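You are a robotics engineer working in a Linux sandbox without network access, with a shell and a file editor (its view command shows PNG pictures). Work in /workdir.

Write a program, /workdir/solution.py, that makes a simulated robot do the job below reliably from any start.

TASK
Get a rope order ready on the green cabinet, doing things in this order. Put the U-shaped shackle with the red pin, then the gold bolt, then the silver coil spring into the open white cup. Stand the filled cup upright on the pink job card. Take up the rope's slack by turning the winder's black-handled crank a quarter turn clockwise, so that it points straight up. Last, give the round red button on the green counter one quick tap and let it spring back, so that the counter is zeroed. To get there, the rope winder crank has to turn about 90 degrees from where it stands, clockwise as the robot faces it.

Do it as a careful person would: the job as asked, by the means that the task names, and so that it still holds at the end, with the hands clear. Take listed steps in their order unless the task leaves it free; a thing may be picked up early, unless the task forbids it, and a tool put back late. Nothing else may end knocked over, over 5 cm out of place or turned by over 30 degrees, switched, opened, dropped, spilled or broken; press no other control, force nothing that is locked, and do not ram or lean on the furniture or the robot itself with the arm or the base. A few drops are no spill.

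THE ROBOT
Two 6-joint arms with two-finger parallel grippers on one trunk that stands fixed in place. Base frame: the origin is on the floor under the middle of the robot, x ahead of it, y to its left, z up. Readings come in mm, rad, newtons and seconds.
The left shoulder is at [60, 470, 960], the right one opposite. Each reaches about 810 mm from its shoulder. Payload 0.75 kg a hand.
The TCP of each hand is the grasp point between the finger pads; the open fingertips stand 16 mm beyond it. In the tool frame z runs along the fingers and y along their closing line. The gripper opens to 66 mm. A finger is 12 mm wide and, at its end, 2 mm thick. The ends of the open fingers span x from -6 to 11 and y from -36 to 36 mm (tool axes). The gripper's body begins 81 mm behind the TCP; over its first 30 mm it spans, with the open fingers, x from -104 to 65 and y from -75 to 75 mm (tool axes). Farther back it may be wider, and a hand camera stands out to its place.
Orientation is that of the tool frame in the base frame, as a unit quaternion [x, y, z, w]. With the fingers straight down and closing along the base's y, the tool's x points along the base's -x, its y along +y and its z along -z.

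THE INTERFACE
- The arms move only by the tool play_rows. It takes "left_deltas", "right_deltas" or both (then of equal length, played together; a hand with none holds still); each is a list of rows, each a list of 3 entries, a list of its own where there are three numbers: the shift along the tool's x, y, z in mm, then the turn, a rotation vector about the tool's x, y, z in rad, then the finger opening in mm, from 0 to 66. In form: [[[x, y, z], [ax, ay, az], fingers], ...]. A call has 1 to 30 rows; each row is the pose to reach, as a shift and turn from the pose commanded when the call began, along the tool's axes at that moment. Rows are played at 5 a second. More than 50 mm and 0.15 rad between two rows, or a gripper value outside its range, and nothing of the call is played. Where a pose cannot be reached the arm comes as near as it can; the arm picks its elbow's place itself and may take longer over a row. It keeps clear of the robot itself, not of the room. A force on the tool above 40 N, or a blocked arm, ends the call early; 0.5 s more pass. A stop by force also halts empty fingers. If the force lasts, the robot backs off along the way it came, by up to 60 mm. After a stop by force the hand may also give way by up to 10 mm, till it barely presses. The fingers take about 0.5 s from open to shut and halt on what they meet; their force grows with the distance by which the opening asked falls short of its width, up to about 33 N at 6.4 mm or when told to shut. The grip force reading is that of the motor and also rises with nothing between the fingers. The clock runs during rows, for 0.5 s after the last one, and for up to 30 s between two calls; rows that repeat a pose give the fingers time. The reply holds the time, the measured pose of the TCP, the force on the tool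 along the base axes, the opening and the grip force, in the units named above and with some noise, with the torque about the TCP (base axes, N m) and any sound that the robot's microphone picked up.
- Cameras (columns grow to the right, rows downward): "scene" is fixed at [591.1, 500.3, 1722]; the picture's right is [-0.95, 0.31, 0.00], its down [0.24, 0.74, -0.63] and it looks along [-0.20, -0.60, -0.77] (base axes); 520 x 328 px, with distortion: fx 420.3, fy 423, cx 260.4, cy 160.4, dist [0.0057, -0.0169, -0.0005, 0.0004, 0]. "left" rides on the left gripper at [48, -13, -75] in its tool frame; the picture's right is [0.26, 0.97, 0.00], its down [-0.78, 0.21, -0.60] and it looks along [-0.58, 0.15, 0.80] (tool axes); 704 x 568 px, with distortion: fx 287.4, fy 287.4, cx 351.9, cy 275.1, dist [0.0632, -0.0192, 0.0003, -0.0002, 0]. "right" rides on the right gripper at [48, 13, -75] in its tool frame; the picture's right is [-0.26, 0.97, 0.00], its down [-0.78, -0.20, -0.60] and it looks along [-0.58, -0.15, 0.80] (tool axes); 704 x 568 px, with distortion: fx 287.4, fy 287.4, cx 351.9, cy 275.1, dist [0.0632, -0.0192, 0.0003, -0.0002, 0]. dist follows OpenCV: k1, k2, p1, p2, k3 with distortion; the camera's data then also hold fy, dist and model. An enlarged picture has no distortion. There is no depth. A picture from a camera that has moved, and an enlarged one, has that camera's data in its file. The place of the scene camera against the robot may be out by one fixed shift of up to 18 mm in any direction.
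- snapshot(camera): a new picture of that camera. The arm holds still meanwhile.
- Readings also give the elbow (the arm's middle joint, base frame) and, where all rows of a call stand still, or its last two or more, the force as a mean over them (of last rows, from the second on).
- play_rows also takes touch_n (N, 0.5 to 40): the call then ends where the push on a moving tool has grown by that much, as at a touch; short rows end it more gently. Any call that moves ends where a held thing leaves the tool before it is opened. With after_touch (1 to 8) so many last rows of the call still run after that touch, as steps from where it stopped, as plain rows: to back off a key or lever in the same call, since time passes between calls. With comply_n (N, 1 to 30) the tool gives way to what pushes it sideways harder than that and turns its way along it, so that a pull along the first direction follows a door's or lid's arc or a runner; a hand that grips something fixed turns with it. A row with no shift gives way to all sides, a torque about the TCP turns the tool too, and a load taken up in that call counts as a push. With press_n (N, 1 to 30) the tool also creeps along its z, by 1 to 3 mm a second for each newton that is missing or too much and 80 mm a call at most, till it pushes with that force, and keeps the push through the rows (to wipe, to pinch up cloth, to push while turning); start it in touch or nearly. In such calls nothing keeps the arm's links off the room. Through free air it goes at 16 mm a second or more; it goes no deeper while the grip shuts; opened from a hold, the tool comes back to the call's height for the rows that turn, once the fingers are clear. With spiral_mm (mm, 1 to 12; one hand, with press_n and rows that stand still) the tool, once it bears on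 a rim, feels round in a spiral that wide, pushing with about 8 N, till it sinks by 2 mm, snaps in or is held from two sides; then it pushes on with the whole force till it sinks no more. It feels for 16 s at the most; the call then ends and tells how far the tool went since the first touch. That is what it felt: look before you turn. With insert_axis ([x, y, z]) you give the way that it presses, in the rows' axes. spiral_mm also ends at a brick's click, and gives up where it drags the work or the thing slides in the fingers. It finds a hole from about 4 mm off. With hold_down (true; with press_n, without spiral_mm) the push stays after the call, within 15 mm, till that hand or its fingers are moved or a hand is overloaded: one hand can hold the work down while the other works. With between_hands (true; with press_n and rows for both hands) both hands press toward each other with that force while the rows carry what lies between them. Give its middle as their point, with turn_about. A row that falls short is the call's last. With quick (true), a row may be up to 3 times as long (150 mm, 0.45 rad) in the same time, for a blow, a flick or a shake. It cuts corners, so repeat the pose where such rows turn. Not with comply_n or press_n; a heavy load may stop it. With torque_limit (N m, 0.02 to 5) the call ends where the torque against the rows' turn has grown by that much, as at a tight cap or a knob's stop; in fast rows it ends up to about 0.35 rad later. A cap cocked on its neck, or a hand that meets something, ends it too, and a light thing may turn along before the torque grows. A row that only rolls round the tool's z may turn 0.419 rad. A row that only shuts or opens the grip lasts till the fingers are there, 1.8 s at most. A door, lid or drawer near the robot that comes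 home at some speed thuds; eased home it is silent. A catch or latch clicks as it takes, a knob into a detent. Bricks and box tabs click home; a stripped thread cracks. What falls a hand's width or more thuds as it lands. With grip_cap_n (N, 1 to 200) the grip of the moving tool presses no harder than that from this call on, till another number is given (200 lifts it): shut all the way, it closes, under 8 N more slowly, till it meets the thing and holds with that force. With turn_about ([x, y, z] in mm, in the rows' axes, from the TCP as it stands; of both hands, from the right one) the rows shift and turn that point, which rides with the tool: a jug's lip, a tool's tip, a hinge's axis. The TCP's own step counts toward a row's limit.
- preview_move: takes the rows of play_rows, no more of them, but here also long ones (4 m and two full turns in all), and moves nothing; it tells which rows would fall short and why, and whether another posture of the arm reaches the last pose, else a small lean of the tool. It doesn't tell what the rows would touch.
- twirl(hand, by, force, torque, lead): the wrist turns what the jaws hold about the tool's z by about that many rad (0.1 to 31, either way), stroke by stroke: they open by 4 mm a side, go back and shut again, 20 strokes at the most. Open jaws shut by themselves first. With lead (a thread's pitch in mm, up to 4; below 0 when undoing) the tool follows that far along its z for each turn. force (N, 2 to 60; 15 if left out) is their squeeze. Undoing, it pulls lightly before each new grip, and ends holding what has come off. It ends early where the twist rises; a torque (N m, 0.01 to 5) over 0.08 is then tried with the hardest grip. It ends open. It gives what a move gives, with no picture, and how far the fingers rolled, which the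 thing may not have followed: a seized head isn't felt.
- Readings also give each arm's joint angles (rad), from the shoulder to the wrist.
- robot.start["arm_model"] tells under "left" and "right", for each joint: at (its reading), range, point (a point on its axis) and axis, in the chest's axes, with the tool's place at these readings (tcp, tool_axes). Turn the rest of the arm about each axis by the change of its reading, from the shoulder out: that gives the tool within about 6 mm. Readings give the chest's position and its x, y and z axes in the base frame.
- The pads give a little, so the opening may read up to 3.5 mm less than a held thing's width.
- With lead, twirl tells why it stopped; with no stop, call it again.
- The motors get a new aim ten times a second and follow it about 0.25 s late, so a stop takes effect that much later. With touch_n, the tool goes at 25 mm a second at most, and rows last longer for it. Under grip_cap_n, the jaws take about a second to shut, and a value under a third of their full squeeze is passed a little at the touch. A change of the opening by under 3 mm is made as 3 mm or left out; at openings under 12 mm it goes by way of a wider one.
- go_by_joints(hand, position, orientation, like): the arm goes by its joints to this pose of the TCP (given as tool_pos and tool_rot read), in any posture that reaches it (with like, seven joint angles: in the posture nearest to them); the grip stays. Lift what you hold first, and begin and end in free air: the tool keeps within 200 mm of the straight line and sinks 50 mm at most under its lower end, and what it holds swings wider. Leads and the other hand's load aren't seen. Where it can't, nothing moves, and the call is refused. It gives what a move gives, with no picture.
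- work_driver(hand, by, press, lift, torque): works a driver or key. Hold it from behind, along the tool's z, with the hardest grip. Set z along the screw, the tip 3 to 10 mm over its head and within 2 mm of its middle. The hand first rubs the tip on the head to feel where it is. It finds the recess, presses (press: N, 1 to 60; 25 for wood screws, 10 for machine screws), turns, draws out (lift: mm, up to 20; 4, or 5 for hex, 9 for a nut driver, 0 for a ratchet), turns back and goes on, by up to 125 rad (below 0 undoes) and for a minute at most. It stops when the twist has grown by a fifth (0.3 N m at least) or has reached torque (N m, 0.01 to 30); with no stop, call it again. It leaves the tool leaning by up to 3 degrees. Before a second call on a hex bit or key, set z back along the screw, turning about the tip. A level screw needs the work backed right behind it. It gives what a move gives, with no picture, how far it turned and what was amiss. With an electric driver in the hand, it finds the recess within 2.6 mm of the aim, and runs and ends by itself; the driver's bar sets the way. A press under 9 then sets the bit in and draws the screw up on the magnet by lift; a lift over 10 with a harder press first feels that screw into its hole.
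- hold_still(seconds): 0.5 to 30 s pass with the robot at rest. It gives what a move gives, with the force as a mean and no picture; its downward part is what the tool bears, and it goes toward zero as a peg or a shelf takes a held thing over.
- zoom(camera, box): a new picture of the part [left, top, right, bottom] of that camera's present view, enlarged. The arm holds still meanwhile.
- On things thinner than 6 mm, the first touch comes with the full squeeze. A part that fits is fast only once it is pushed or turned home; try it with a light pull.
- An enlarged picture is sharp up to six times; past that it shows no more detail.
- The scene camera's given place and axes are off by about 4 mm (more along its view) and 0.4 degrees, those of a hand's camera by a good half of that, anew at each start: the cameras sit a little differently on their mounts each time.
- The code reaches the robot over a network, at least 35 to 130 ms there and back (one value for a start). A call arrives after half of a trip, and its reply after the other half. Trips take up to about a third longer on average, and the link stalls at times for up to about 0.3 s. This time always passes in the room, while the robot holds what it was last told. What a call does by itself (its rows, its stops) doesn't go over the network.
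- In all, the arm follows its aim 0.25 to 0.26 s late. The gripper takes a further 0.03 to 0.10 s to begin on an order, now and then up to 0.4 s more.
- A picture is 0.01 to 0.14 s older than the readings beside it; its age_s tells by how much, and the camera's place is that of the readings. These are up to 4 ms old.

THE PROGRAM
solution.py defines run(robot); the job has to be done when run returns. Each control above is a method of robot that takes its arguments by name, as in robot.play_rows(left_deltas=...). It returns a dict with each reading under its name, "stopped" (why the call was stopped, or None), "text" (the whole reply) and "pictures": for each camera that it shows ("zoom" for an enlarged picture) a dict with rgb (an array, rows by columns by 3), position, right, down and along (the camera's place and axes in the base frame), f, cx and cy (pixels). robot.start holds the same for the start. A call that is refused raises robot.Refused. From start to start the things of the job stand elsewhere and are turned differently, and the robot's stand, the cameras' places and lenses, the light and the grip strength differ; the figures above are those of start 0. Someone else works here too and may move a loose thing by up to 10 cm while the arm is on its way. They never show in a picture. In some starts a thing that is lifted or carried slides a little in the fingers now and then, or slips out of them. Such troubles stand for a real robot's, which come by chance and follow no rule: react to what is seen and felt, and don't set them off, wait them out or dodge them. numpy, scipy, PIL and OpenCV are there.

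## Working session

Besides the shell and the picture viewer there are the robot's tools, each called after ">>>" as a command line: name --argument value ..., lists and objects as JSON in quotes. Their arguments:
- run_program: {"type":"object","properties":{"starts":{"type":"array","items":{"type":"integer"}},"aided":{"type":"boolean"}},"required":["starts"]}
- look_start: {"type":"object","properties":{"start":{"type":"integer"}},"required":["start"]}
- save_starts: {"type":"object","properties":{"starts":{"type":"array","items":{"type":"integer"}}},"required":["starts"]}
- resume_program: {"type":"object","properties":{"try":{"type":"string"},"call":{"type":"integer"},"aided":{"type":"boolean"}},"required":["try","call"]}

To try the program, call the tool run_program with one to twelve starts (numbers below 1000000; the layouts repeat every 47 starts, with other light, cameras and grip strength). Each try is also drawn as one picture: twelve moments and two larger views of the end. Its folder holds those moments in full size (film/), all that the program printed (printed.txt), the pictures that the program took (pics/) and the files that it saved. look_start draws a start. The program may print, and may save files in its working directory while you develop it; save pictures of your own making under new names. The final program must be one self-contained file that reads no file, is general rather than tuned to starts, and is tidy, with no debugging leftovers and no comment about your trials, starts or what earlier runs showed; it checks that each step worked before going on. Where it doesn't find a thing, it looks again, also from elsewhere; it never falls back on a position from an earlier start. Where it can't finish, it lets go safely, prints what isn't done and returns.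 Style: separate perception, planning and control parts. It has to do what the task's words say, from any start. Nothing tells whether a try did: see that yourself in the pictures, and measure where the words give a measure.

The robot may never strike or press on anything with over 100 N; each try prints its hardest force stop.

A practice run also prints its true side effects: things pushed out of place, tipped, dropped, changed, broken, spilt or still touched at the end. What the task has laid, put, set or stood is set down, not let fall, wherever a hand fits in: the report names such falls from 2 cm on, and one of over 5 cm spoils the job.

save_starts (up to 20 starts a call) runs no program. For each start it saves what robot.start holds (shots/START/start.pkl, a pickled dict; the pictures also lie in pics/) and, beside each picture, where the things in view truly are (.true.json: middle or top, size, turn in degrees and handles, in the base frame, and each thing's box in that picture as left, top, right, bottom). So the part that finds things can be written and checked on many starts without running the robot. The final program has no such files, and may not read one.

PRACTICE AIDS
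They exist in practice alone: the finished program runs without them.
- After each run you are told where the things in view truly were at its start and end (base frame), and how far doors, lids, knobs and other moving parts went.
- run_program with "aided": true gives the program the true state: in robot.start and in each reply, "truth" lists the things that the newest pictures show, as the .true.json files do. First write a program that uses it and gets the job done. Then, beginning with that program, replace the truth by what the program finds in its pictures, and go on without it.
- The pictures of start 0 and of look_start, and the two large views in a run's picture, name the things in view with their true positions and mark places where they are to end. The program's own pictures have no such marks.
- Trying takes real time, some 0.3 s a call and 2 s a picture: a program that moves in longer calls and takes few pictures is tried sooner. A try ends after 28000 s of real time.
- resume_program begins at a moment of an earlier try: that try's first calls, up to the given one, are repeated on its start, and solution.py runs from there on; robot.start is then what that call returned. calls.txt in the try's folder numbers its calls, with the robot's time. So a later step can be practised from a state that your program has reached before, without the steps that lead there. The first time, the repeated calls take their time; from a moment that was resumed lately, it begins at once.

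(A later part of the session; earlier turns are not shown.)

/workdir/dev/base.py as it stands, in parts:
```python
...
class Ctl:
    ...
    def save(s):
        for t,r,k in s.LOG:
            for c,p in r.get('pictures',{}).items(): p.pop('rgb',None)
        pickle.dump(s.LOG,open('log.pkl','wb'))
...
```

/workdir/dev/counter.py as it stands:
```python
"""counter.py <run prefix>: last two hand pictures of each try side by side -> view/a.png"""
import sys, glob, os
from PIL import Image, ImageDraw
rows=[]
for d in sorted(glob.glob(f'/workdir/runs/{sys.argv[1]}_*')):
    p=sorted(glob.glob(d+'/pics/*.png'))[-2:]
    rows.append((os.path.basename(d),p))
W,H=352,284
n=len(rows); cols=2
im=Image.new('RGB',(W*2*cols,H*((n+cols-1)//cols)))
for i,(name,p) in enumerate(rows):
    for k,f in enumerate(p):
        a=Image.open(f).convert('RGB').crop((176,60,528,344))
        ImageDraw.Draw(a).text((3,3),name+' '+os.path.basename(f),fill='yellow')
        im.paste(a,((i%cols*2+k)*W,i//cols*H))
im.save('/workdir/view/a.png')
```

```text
truly, parts that move: rope winder crank turns from 0 (shut) to 360 (open) degrees: 90 at the start, 89.8 to 180 on the way, 180 at the end; counter reset button slides from 0 (shut) to 6 (open) mm: -0 at the start, -0 to -0 on the way, -0 at the end; rope reel turns from 0 (shut) to 360 (open) degrees: 55.8 at the start, 55.7 to 111.6 on the way, 111.6 at the end; stock spares drawer slides from 0 (shut) to 288 (open) mm: 0 at the start, 0 to 0 on the way, 0 at the end; stock drivers drawer slides from 0 (shut) to 288 (open) mm: 0 at the start, 0 to 0 on the way, 0 at the end; stock pliers drawer slides from 0 (shut) to 288 (open) mm: 0 at the start, 0 to 0 on the way, 0 at the end; stock sprockets drawer slides from 0 (shut) to 288 (open) mm: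 0 at the start, 0 to 0 on the way, 0 at the end; stock brushes drawer slides from 0 (shut) to 288 (open) mm: 0 at the start, 0 to 0 on the way, 0 at the end
Trouble: what was held slipped out of the fingers

start 9412: the program ran to its end; ended at 198 s after 162 calls; force stops 0; side effects: none; picture: runs/042_start9412/film.png
truly, at the start (base frame, mm): shackle middle [447.0, -417.0, 885.0], turned 132.0 degrees; stain cup middle [516.0, -191.0, 910.0], turned 25.0 degrees; hex bolt middle [486.0, -334.0, 891.0], turned 34.0 degrees; coil spring middle [426.0, -45.0, 889.0], turned 49.0 degrees; index card middle [571.0, -382.0, 881.0], turned -87.0 degrees; rope winder crank middle [584.0, -38.0, 1050.0], turned to 90.0 degrees (shut 0.0, open 360.0); stock drivers drawer middle [462.0, -100.0, 778.0], slid to 0.0 (shut 0.0, open 288.0); rope reel middle [630.0, 150.0, 1180.0], turned to 55.8 degrees (shut 0.0, open 360.0); shop towel middle [530.0, 724.0, 1001.0], its own corners [[378.0, 802.0, 1001.0], [379.0, 797.0, 1003.0], [679.0, 798.0, 1003.0], [679.0, 798.0, 1001.0]], 56% lying open; stock spares drawer middle [462.0, -343.0, 778.0], slid to 0.0 (shut 0.0, open 288.0)
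truly, at the end (base frame, mm): shackle middle [574.0, -379.0, 892.0], turned -173.0 degrees; stain cup middle [569.0, -381.0, 912.0], turned 3.0 degrees; hex bolt middle [570.0, -359.0, 908.0], turned -2.0 degrees; coil spring middle [574.0, -397.0, 906.0], turned -9.0 degrees; index card middle [573.0, -381.0, 881.0], turned -87.0 degrees; rope winder crank middle [584.0, -40.0, 1052.0], turned to 180.0 degrees (shut 0.0, open 360.0); counter reset button middle [511.0, 145.0, 935.0], slid to -0.0 (shut 0.0, open 6.0); hex nut middle [420.0, -700.0, 886.0], turned -108.0 degrees; stock spares drawer middle [462.0, -343.0, 778.0], slid to 0.0 (shut 0.0, open 288.0); rope reel middle [630.0, 150.0, 1180.0], turned to 111.6 degrees (shut 0.0, open 360.0); hex nut middle [460.0, -728.0, 886.0], turned -70.0 degrees; stock pliers drawer middle [462.0, 143.0, 778.0], slid to 0.0 (shut 0.0, open 288.0); organizer m4 drawer middle [646.0, -607.0, 1229.0], slid to -0.0 (shut 0.0, open 116.0); nut bin middle [600.0, -650.0, 917.0], turned -90.0 degrees; stock bits drawer middle [462.0, -657.0, 778.0], slid to 0.0 (shut 0.0, open 288.0); organizer 5/16 drawer middle [646.0, -607.0, 1295.0], slid to 0.0 (shut 0.0, open 116.0)
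truly, parts that move: rope winder crank turns from 0 (shut) to 360 (open) degrees: 90 at the start, 89.9 to 180 on the way, 180 at the end; stock drivers drawer slides from 0 (shut) to 288 (open) mm: 0 at the start, 0 to 0 on the way, 0 at the end; rope reel turns from 0 (shut) to 360 (open) degrees: 55.8 at the start, 55.8 to 111.6 on the way, 111.6 at the end; stock spares drawer slides from 0 (shut) to 288 (open) mm: 0 at the start, 0 to 0 on the way, 0 at the end; organizer m4 drawer slides from 0 (shut) to 116 (open) mm: -0 at the start, -0 to -0 on the way, -0 at the end; organizer 5/16 drawer slides from 0 (shut) to 116 (open) mm: 0 at the start, 0 to 0 on the way, 0 at the end; organizer clips drawer slides from 0 (shut) to 116 (open) mm: 0 at the start, 0 to 0 on the way, 0 at the end; organizer m5 drawer slides from 0 (shut) to 116 (open) mm: 0 at the start, 0 to 0 on the way, 0 at the end

start 9883: the program ran to its end; ended at 157 s after 128 calls; force stops 0; side effects: none; picture: runs/042_start9883/film.png
truly, at the start (base frame, mm): shackle middle [430.0, -327.0, 885.0], turned 107.0 degrees; stain cup middle [516.0, -196.0, 910.0], turned -174.0 degrees; hex bolt middle [379.0, -244.0, 891.0], turned 19.0 degrees; coil spring middle [440.0, -53.0, 889.0], turned 26.0 degrees; index card middle [530.0, -319.0, 881.0], turned 90.0 degrees; rope winder crank middle [584.0, 62.0, 1050.0], turned to 90.0 degrees (shut 0.0, open 360.0); counter reset button middle [511.0, 245.0, 935.0], slid to -0.0 (shut 0.0, open 6.0); rope reel middle [630.0, 250.0, 1180.0], turned to 55.8 degrees (shut 0.0, open 360.0); stock spares drawer middle [462.0, -243.0, 778.0], slid to 0.0 (shut 0.0, open 288.0); carburetor middle [417.0, -298.0, 763.0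], turned -84.0 degrees; screwdriver middle [461.0, 94.0, 746.0], turned 0.0 degrees; stock drivers drawer middle [462.0, 0.0, 778.0], slid to 0.0 (shut 0.0, open 288.0); new oil filter middle [650.0, -319.0, 917.0], turned -90.0 degrees; stock pliers drawer middle [462.0, 243.0, 778.0], slid to 0.0 (shut 0.0, open 288.0); screwdriver middle [497.0, -51.0, 746.0], turned 21.0 degrees
truly, at the end (base frame, mm): shackle middle [534.0, -322.0, 892.0], turned 15.0 degrees; stain cup middle [529.0, -320.0, 912.0], turned 168.0 degrees; hex bolt middle [533.0, -297.0, 907.0], turned -11.0 degrees; coil spring middle [533.0, -335.0, 907.0], turned -15.0 degrees; index card middle [531.0, -319.0, 881.0], turned 90.0 degrees; rope winder crank middle [584.0, 60.0, 1052.0], turned to 178.2 degrees (shut 0.0, open 360.0); counter reset button middle [511.0, 245.0, 935.0], slid to -0.0 (shut 0.0, open 6.0); hex nut middle [456.0, -562.0, 886.0], turned -81.0 degrees; rope reel middle [630.0, 250.0, 1180.0], turned to 110.5 degrees (shut 0.0, open 360.0); hex nut middle [420.0, -600.0, 886.0], turned -108.0 degrees; stock spares drawer middle [462.0, -243.0, 778.0], slid to 0.0 (shut 0.0, open 288.0); new oil filter middle [650.0, -319.0, 917.0], turned -90.0 degrees; stock pliers drawer middle [462.0, 243.0, 778.0], slid to 0.0 (shut 0.0, open 288.0); organizer m4 drawer middle [646.0, -507.0, 1229.0], slid to -0.0 (shut 0.0, open 116.0); hex nut middle [460.0, -628.0, 886.0], turned -70.0 degrees; nut bin middle [600.0, -550.0, 917.0], turned -90.0 degrees
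truly, parts that move: rope winder crank turns from 0 (shut) to 360 (open) degrees: 90 at the start, 89.3 to 178.2 on the way, 178.2 at the end; counter reset button slides from 0 (shut) to 6 (open) mm: -0 at the start, -0 to -0 on the way, -0 at the end; rope reel turns from 0 (shut) to 360 (open) degrees: 55.8 at the start, 55.4 to 110.5 on the way, 110.5 at the end; stock spares drawer slides from 0 (shut) to 288 (open) mm: 0 at the start, 0 to 0 on the way, 0 at the end; stock drivers drawer slides from 0 (shut) to 288 (open) mm: 0 at the start, 0 to 0 on the way, 0 at the end; stock pliers drawer slides from 0 (shut) to 288 (open) mm: 0 at the start, 0 to 0 on the way, 0 at the end; organizer m4 drawer slides from 0 (shut) to 116 (open) mm: -0 at the start, -0 to -0 on the way, -0 at the end; organizer m5 drawer slides from 0 (shut) to 116 (open) mm: 0 at the start, 0 to 0 on the way, 0 at the end

start 10355: the program ran to its end; ended at 180 s after 142 calls; force stops 0; side effects: none; picture: runs/042_start10355/film.png
truly, at the start (base frame, mm): shackle middle [385.0, -324.0, 885.0], turned -19.0 degrees; stain cup middle [616.0, -174.0, 910.0], turned 176.0 degrees; hex bolt middle [437.0, -213.0, 891.0], turned -63.0 degrees; coil spring middle [509.0, -159.0, 889.0], turned -137.0 degrees; index card middle [572.0, -370.0, 881.0], turned 48.0 degrees; rope winder crank middle [584.0, 12.0, 1050.0], turned to 90.0 degrees (shut 0.0, open 360.0); counter reset button middle [511.0, 195.0, 935.0], slid to -0.0 (shut 0.0, open 6.0); rope reel middle [630.0, 200.0, 1180.0], turned to 55.8 degrees (shut 0.0, open 360.0); stock spares drawer middle [462.0, -293.0, 778.0], slid to 0.0 (shut 0.0, open 288.0); stock pliers drawer middle [462.0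, 193.0, 778.0], slid to 0.0 (shut 0.0, open 288.0); stock drivers drawer middle [462.0, -50.0, 778.0], slid to 0.0 (shut 0.0, open 288.0); screwdriver middle [497.0, -101.0, 746.0], turned 21.0 degrees; screwdriver middle [461.0, 44.0, 746.0], turned 0.0 degrees; carburetor middle [417.0, -348.0, 763.0], turned -84.0 degrees
truly, at the end (base frame, mm): shackle middle [583.0, -372.0, 892.0], turned 11.0 degrees; stain cup middle [581.0, -366.0, 912.0], turned 174.0 degrees; hex bolt middle [580.0, -344.0, 906.0], turned 180.0 degrees; coil spring middle [586.0, -384.0, 907.0], turned 173.0 degrees; index card middle [573.0, -369.0, 881.0], turned 48.0 degrees; rope winder crank middle [584.0, 10.0, 1052.0], turned to 179.6 degrees (shut 0.0, open 360.0); counter reset button middle [511.0, 195.0, 935.0], slid to -0.0 (shut 0.0, open 6.0); hex nut middle [456.0, -612.0, 886.0], turned -81.0 degrees; rope reel middle [630.0, 200.0, 1180.0], turned to 111.3 degrees (shut 0.0, open 360.0); hex nut middle [420.0, -650.0, 886.0], turned -108.0 degrees; stock spares drawer middle [462.0, -293.0, 778.0], slid to 0.0 (shut 0.0, open 288.0); stock pliers drawer middle [462.0, 193.0, 778.0], slid to 0.0 (shut 0.0, open 288.0); hex nut middle [460.0, -678.0, 886.0], turned -70.0 degrees; nut bin middle [600.0, -600.0, 917.0], turned -90.0 degrees; new oil filter middle [694.0, -300.0, 918.0], turned -90.0 degrees; stock bits drawer middle [462.0, -607.0, 778.0], slid to 0.0 (shut 0.0, open 288.0)
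truly, parts that move: rope winder crank turns from 0 (shut) to 360 (open) degrees: 90 at the start, 90 to 179.6 on the way, 179.6 at the end; counter reset button slides from 0 (shut) to 6 (open) mm: -0 at the start, -0 to -0 on the way, -0 at the end; rope reel turns from 0 (shut) to 360 (open) degrees: 55.8 at the start, 55.8 to 111.3 on the way, 111.3 at the end; stock spares drawer slides from 0 (shut) to 288 (open) mm: 0 at the start, 0 to 0 on the way, 0 at the end; stock pliers drawer slides from 0 (shut) to 288 (open) mm: 0 at the start, 0 to 0 on the way, 0 at the end; stock drivers drawer slides from 0 (shut) to 288 (open) mm: 0 at the start, 0 to 0 on the way, 0 at the end; stock sprockets drawer slides from 0 (shut) to 288 (open) mm: 0 at the start, 0 to 0 on the way, 0 at the end; stock brushes drawer slides from 0 (shut) to 288 (open) mm: 0 at the start, 0 to 0 on the way, 0 at the end

start 10826: the program ran to its end; ended at 193 s after 158 calls; force stops 0; side effects: none; picture: runs/042_start10826/film.png
truly, at the start (base frame, mm): shackle middle [516.0, -655.0, 885.0], turned -163.0 degrees; stain cup middle [593.0, -431.0, 910.0], turned -171.0 degrees; hex bolt middle [324.0, -492.0, 891.0], turned -153.0 degrees; coil spring middle [444.0, -373.0, 889.0], turned -145.0 degrees; index card middle [518.0, -567.0, 881.0], turned -178.0 degrees; rope winder crank middle [534.0, -238.0, 1050.0], turned to 90.0 degrees (shut 0.0, open 360.0); counter reset button middle [461.0, -55.0, 935.0], slid to -0.0 (shut 0.0, open 6.0); shop towel middle [480.0, 524.0, 1001.0], its own corners [[328.0, 602.0, 1001.0], [329.0, 597.0, 1003.0], [629.0, 598.0, 1003.0], [629.0, 598.0, 1001.0]], 56% lying open; oil bottle middle [372.0,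 531.0, 709.0], turned -93.0 degrees; oil bottle middle [537.0, 543.0, 709.0], turned -106.0 degrees; rope reel middle [580.0, -50.0, 1180.0], turned to 55.8 degrees (shut 0.0, open 360.0); stock drivers drawer middle [412.0, -300.0, 778.0], slid to 0.0 (shut 0.0, open 288.0); oil bottle middle [589.0, 386.0, 709.0], turned -106.0 degrees; oil bottle middle [334.0, 683.0, 709.0], turned -110.0 degrees; oil bottle middle [524.0, 681.0, 709.0], turned -79.0 degrees
truly, at the end (base frame, mm): shackle middle [519.0, -576.0, 892.0], turned 120.0 degrees; stain cup middle [520.0, -572.0, 912.0], turned 170.0 degrees; hex bolt middle [532.0, -555.0, 905.0], turned 140.0 degrees; coil spring middle [513.0, -582.0, 907.0], turned 122.0 degrees; index card middle [522.0, -565.0, 881.0], turned -178.0 degrees; rope winder crank middle [534.0, -240.0, 1052.0], turned to 180.7 degrees (shut 0.0, open 360.0); counter reset button middle [461.0, -55.0, 935.0], slid to -0.0 (shut 0.0, open 6.0); shop towel middle [480.0, 524.0, 1001.0], its own corners [[328.0, 602.0, 1001.0], [329.0, 597.0, 1003.0], [629.0, 598.0, 1003.0], [629.0, 598.0, 1001.0]], 56% lying open; oil bottle middle [372.0, 531.0, 709.0], turned -93.0 degrees; hex nut middle [406.0, -862.0, 886.0], turned -81.0 degrees; hex nut middle [370.0, -900.0, 886.0], turned -108.0 degrees; stock spares drawer middle [412.0, -543.0, 778.0], slid to 0.0 (shut 0.0, open 288.0); oil bottle middle [537.0, 543.0, 709.0], turned -106.0 degrees; oil bottle middle [589.0, 386.0, 709.0], turned -106.0 degrees; hex nut middle [410.0, -928.0, 886.0], turned -70.0 degrees; oil bottle middle [334.0, 683.0, 709.0], turned -110.0 degrees
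truly, parts that move: rope winder crank turns from 0 (shut) to 360 (open) degrees: 90 at the start, 89.5 to 180.7 on the way, 180.7 at the end; counter reset button slides from 0 (shut) to 6 (open) mm: -0 at the start, -0 to -0 on the way, -0 at the end; rope reel turns from 0 (shut) to 360 (open) degrees: 55.8 at the start, 55.5 to 112 on the way, 112 at the end; stock drivers drawer slides from 0 (shut) to 288 (open) mm: 0 at the start, 0 to 0 on the way, 0 at the end; stock spares drawer slides from 0 (shut) to 288 (open) mm: 0 at the start, 0 to 0 on the way, 0 at the end; organizer m4 drawer slides from 0 (shut) to 116 (open) mm: -0 at the start, -0 to -0 on the way, -0 at the end; stock brushes drawer slides from 0 (shut) to 288 (open) mm: 0 at the start, 0 to 0 on the way, 0 at the end; stock sprockets drawer slides from 0 (shut) to 288 (open) mm: 0 at the start, 0 to 0 on the way, 0 at the end

start 11297: the program ran to its end; ended at 232 s after 196 calls; force stops 0; side effects: none; picture: runs/042_start11297/film.png
truly, at the start (base frame, mm): shackle middle [443.0, -214.0, 885.0], turned -124.0 degrees; stain cup middle [618.0, -49.0, 910.0], turned -30.0 degrees; hex bolt middle [508.0, -76.0, 891.0], turned 73.0 degrees; coil spring middle [395.0, 59.0, 889.0], turned 149.0 degrees; index card middle [541.0, -264.0, 881.0], turned 79.0 degrees; rope winder crank middle [584.0, 112.0, 1050.0], turned to 90.0 degrees (shut 0.0, open 360.0); counter reset button middle [511.0, 295.0, 935.0], slid to -0.0 (shut 0.0, open 6.0); rope reel middle [630.0, 300.0, 1180.0], turned to 55.8 degrees (shut 0.0, open 360.0); stock pliers drawer middle [462.0, 293.0, 778.0], slid to 0.0 (shut 0.0, open 288.0); screwdriver middle [461.0, 144.0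, 746.0], turned 0.0 degrees; stock spares drawer middle [462.0, -193.0, 778.0], slid to 0.0 (shut 0.0, open 288.0); stock drivers drawer middle [462.0, 50.0, 778.0], slid to 0.0 (shut 0.0, open 288.0); screwdriver middle [497.0, -1.0, 746.0], turned 21.0 degrees
truly, at the end (base frame, mm): shackle middle [541.0, -265.0, 892.0], turned -147.0 degrees; stain cup middle [536.0, -266.0, 912.0], turned -35.0 degrees; hex bolt middle [520.0, -252.0, 904.0], turned 47.0 degrees; coil spring middle [550.0, -279.0, 907.0], turned -149.0 degrees; index card middle [542.0, -259.0, 881.0], turned 79.0 degrees; rope winder crank middle [584.0, 110.0, 1052.0], turned to 180.0 degrees (shut 0.0, open 360.0); counter reset button middle [511.0, 295.0, 935.0], slid to -0.0 (shut 0.0, open 6.0); hex nut middle [456.0, -512.0, 886.0], turned -81.0 degrees; rope reel middle [630.0, 300.0, 1180.0], turned to 111.6 degrees (shut 0.0, open 360.0); stock spares drawer middle [462.0, -193.0, 778.0], slid to 0.0 (shut 0.0, open 288.0); hex nut middle [420.0, -550.0, 886.0], turned -108.0 degrees; stock pliers drawer middle [462.0, 293.0, 778.0], slid to 0.0 (shut 0.0, open 288.0); hex nut middle [460.0, -578.0, 886.0], turned -70.0 degrees; new oil filter middle [678.0, -200.0, 917.0], turned -90.0 degrees; nut bin middle [600.0, -500.0, 917.0], turned -90.0 degrees; stock bits drawer middle [462.0, -507.0, 778.0], slid to 0.0 (shut 0.0, open 288.0)
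truly, parts that move: rope winder crank turns from 0 (shut) to 360 (open) degrees: 90 at the start, 90 to 180 on the way, 180 at the end; counter reset button slides from 0 (shut) to 6 (open) mm: -0 at the start, -0 to -0 on the way, -0 at the end; rope reel turns from 0 (shut) to 360 (open) degrees: 55.8 at the start, 55.8 to 111.6 on the way, 111.6 at the end; stock pliers drawer slides from 0 (shut) to 288 (open) mm: 0 at the start, 0 to 0 on the way, 0 at the end; stock spares drawer slides from 0 (shut) to 288 (open) mm: 0 at the start, 0 to 0 on the way, 0 at the end; stock drivers drawer slides from 0 (shut) to 288 (open) mm: 0 at the start, 0 to 0 on the way, 0 at the end; stock bits drawer slides from 0 (shut) to 288 (open) mm: 0 at the start, 0 to 0 on the way, 0 at the end; stock sprockets drawer slides from 0 (shut) to 288 (open) mm: 0 at the start, 0 to 0 on the way, 0 at the end
```

```bash
cd /workdir; python dev/counter.py 042; python - <<'EOF'
from PIL import Image, ImageDraw
import glob
im=Image.open('/workdir/view/a.png'); im.resize((im.width*11//20,im.height*11//20),Image.LANCZOS).save('/workdir/view/counters042.png')
rows=[]
for s in (7528,8470,8941):
    fs=[f for f in sorted(glob.glob(f'/workdir/runs/042_start{s}/pics/*_right.png'))]
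    print(s,[f.split('/')[-1][:3] for f in fs])
EOF
```

```text
7528 ['000', '007', '010', '014', '017', '036', '039', '051', '055', '066', '076', '079', '090', '100', '104', '114', '124', '127', '144', '147', '150']
8470 ['000', '007', '010', '014', '017', '034', '038', '049', '059', '062', '073', '083', '087', '097', '107', '110', '123', '126', '143', '146', '162', '165', '169']
8941 ['000', '007', '010', '014', '017', '021', '024', '028', '045', '049', '060', '069', '073', '086', '095', '099', '110', '119', '122', '135', '138', '157', '160', '163', '167', '170', '173', '177', '180', '183', '187', '190', '193', '197', '200']
```

View /workdir/view/counters042.png

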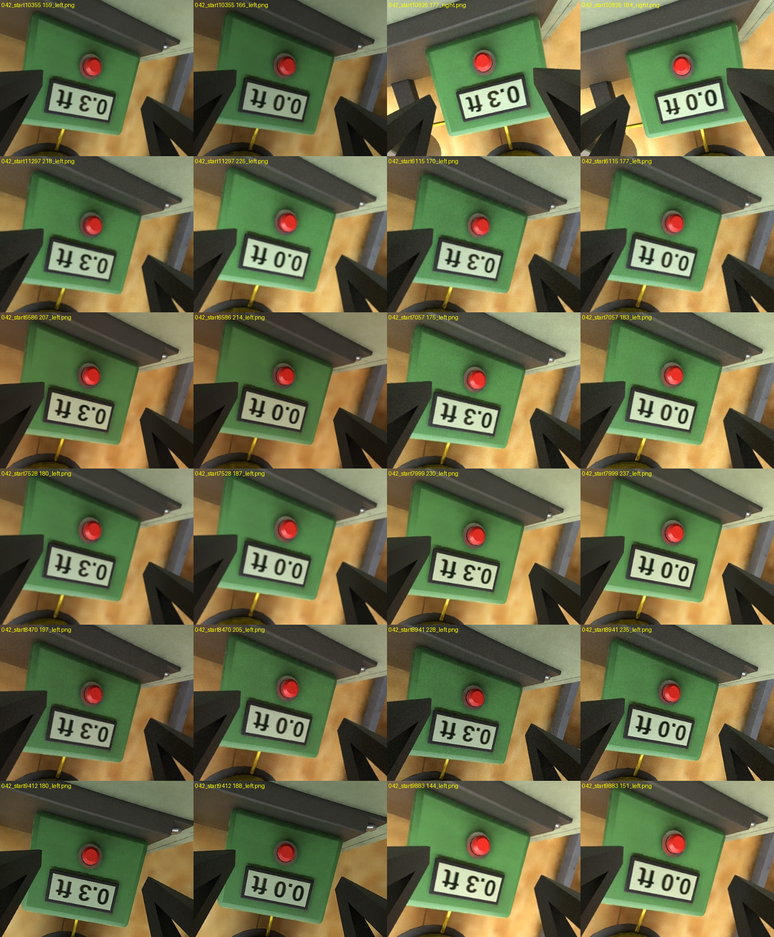

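```bash
cd /workdir; python - <<'EOF'
from PIL import Image, ImageDraw
sel={7528:['036','039','051','055','066'],8470:['110','123','126','143','162'],8941:['122','135','138','157','200']}
w,h=250,202
im=Image.new('RGB',(w*5,h*3))
for r,(s,ts) in enumerate(sel.items()):
    for c,t in enumerate(ts):
        p=Image.open(f'/workdir/runs/042_start{s}/pics/{t}_right.png').convert('RGB').resize((w,h)); ImageDraw.Draw(p).text((3,3),f'{s} {t}',fill='yellow'); im.paste(p,(c*w,r*h))
im.save('/workdir/view/a.png')
EOF
cat src/*.py | cmp - solution.py && cmp solution.py runs/042_start8470/solution.py && cmp solution.py runs/041_start470/solution.py && echo same
```

```text
same
```

View /workdir/view/a.png

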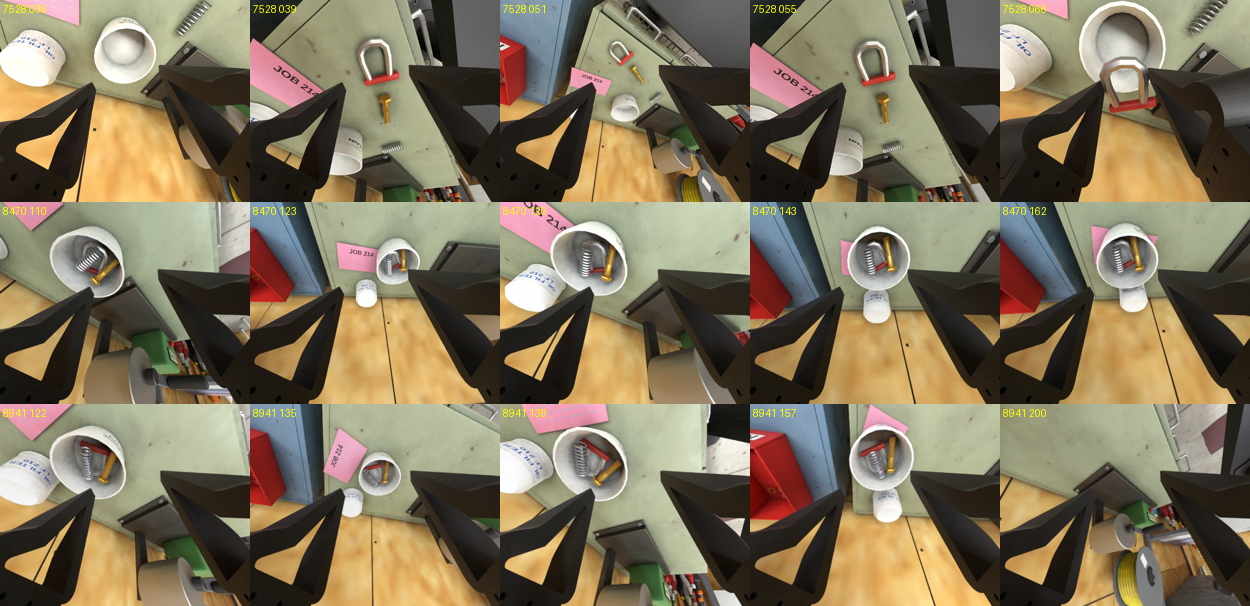

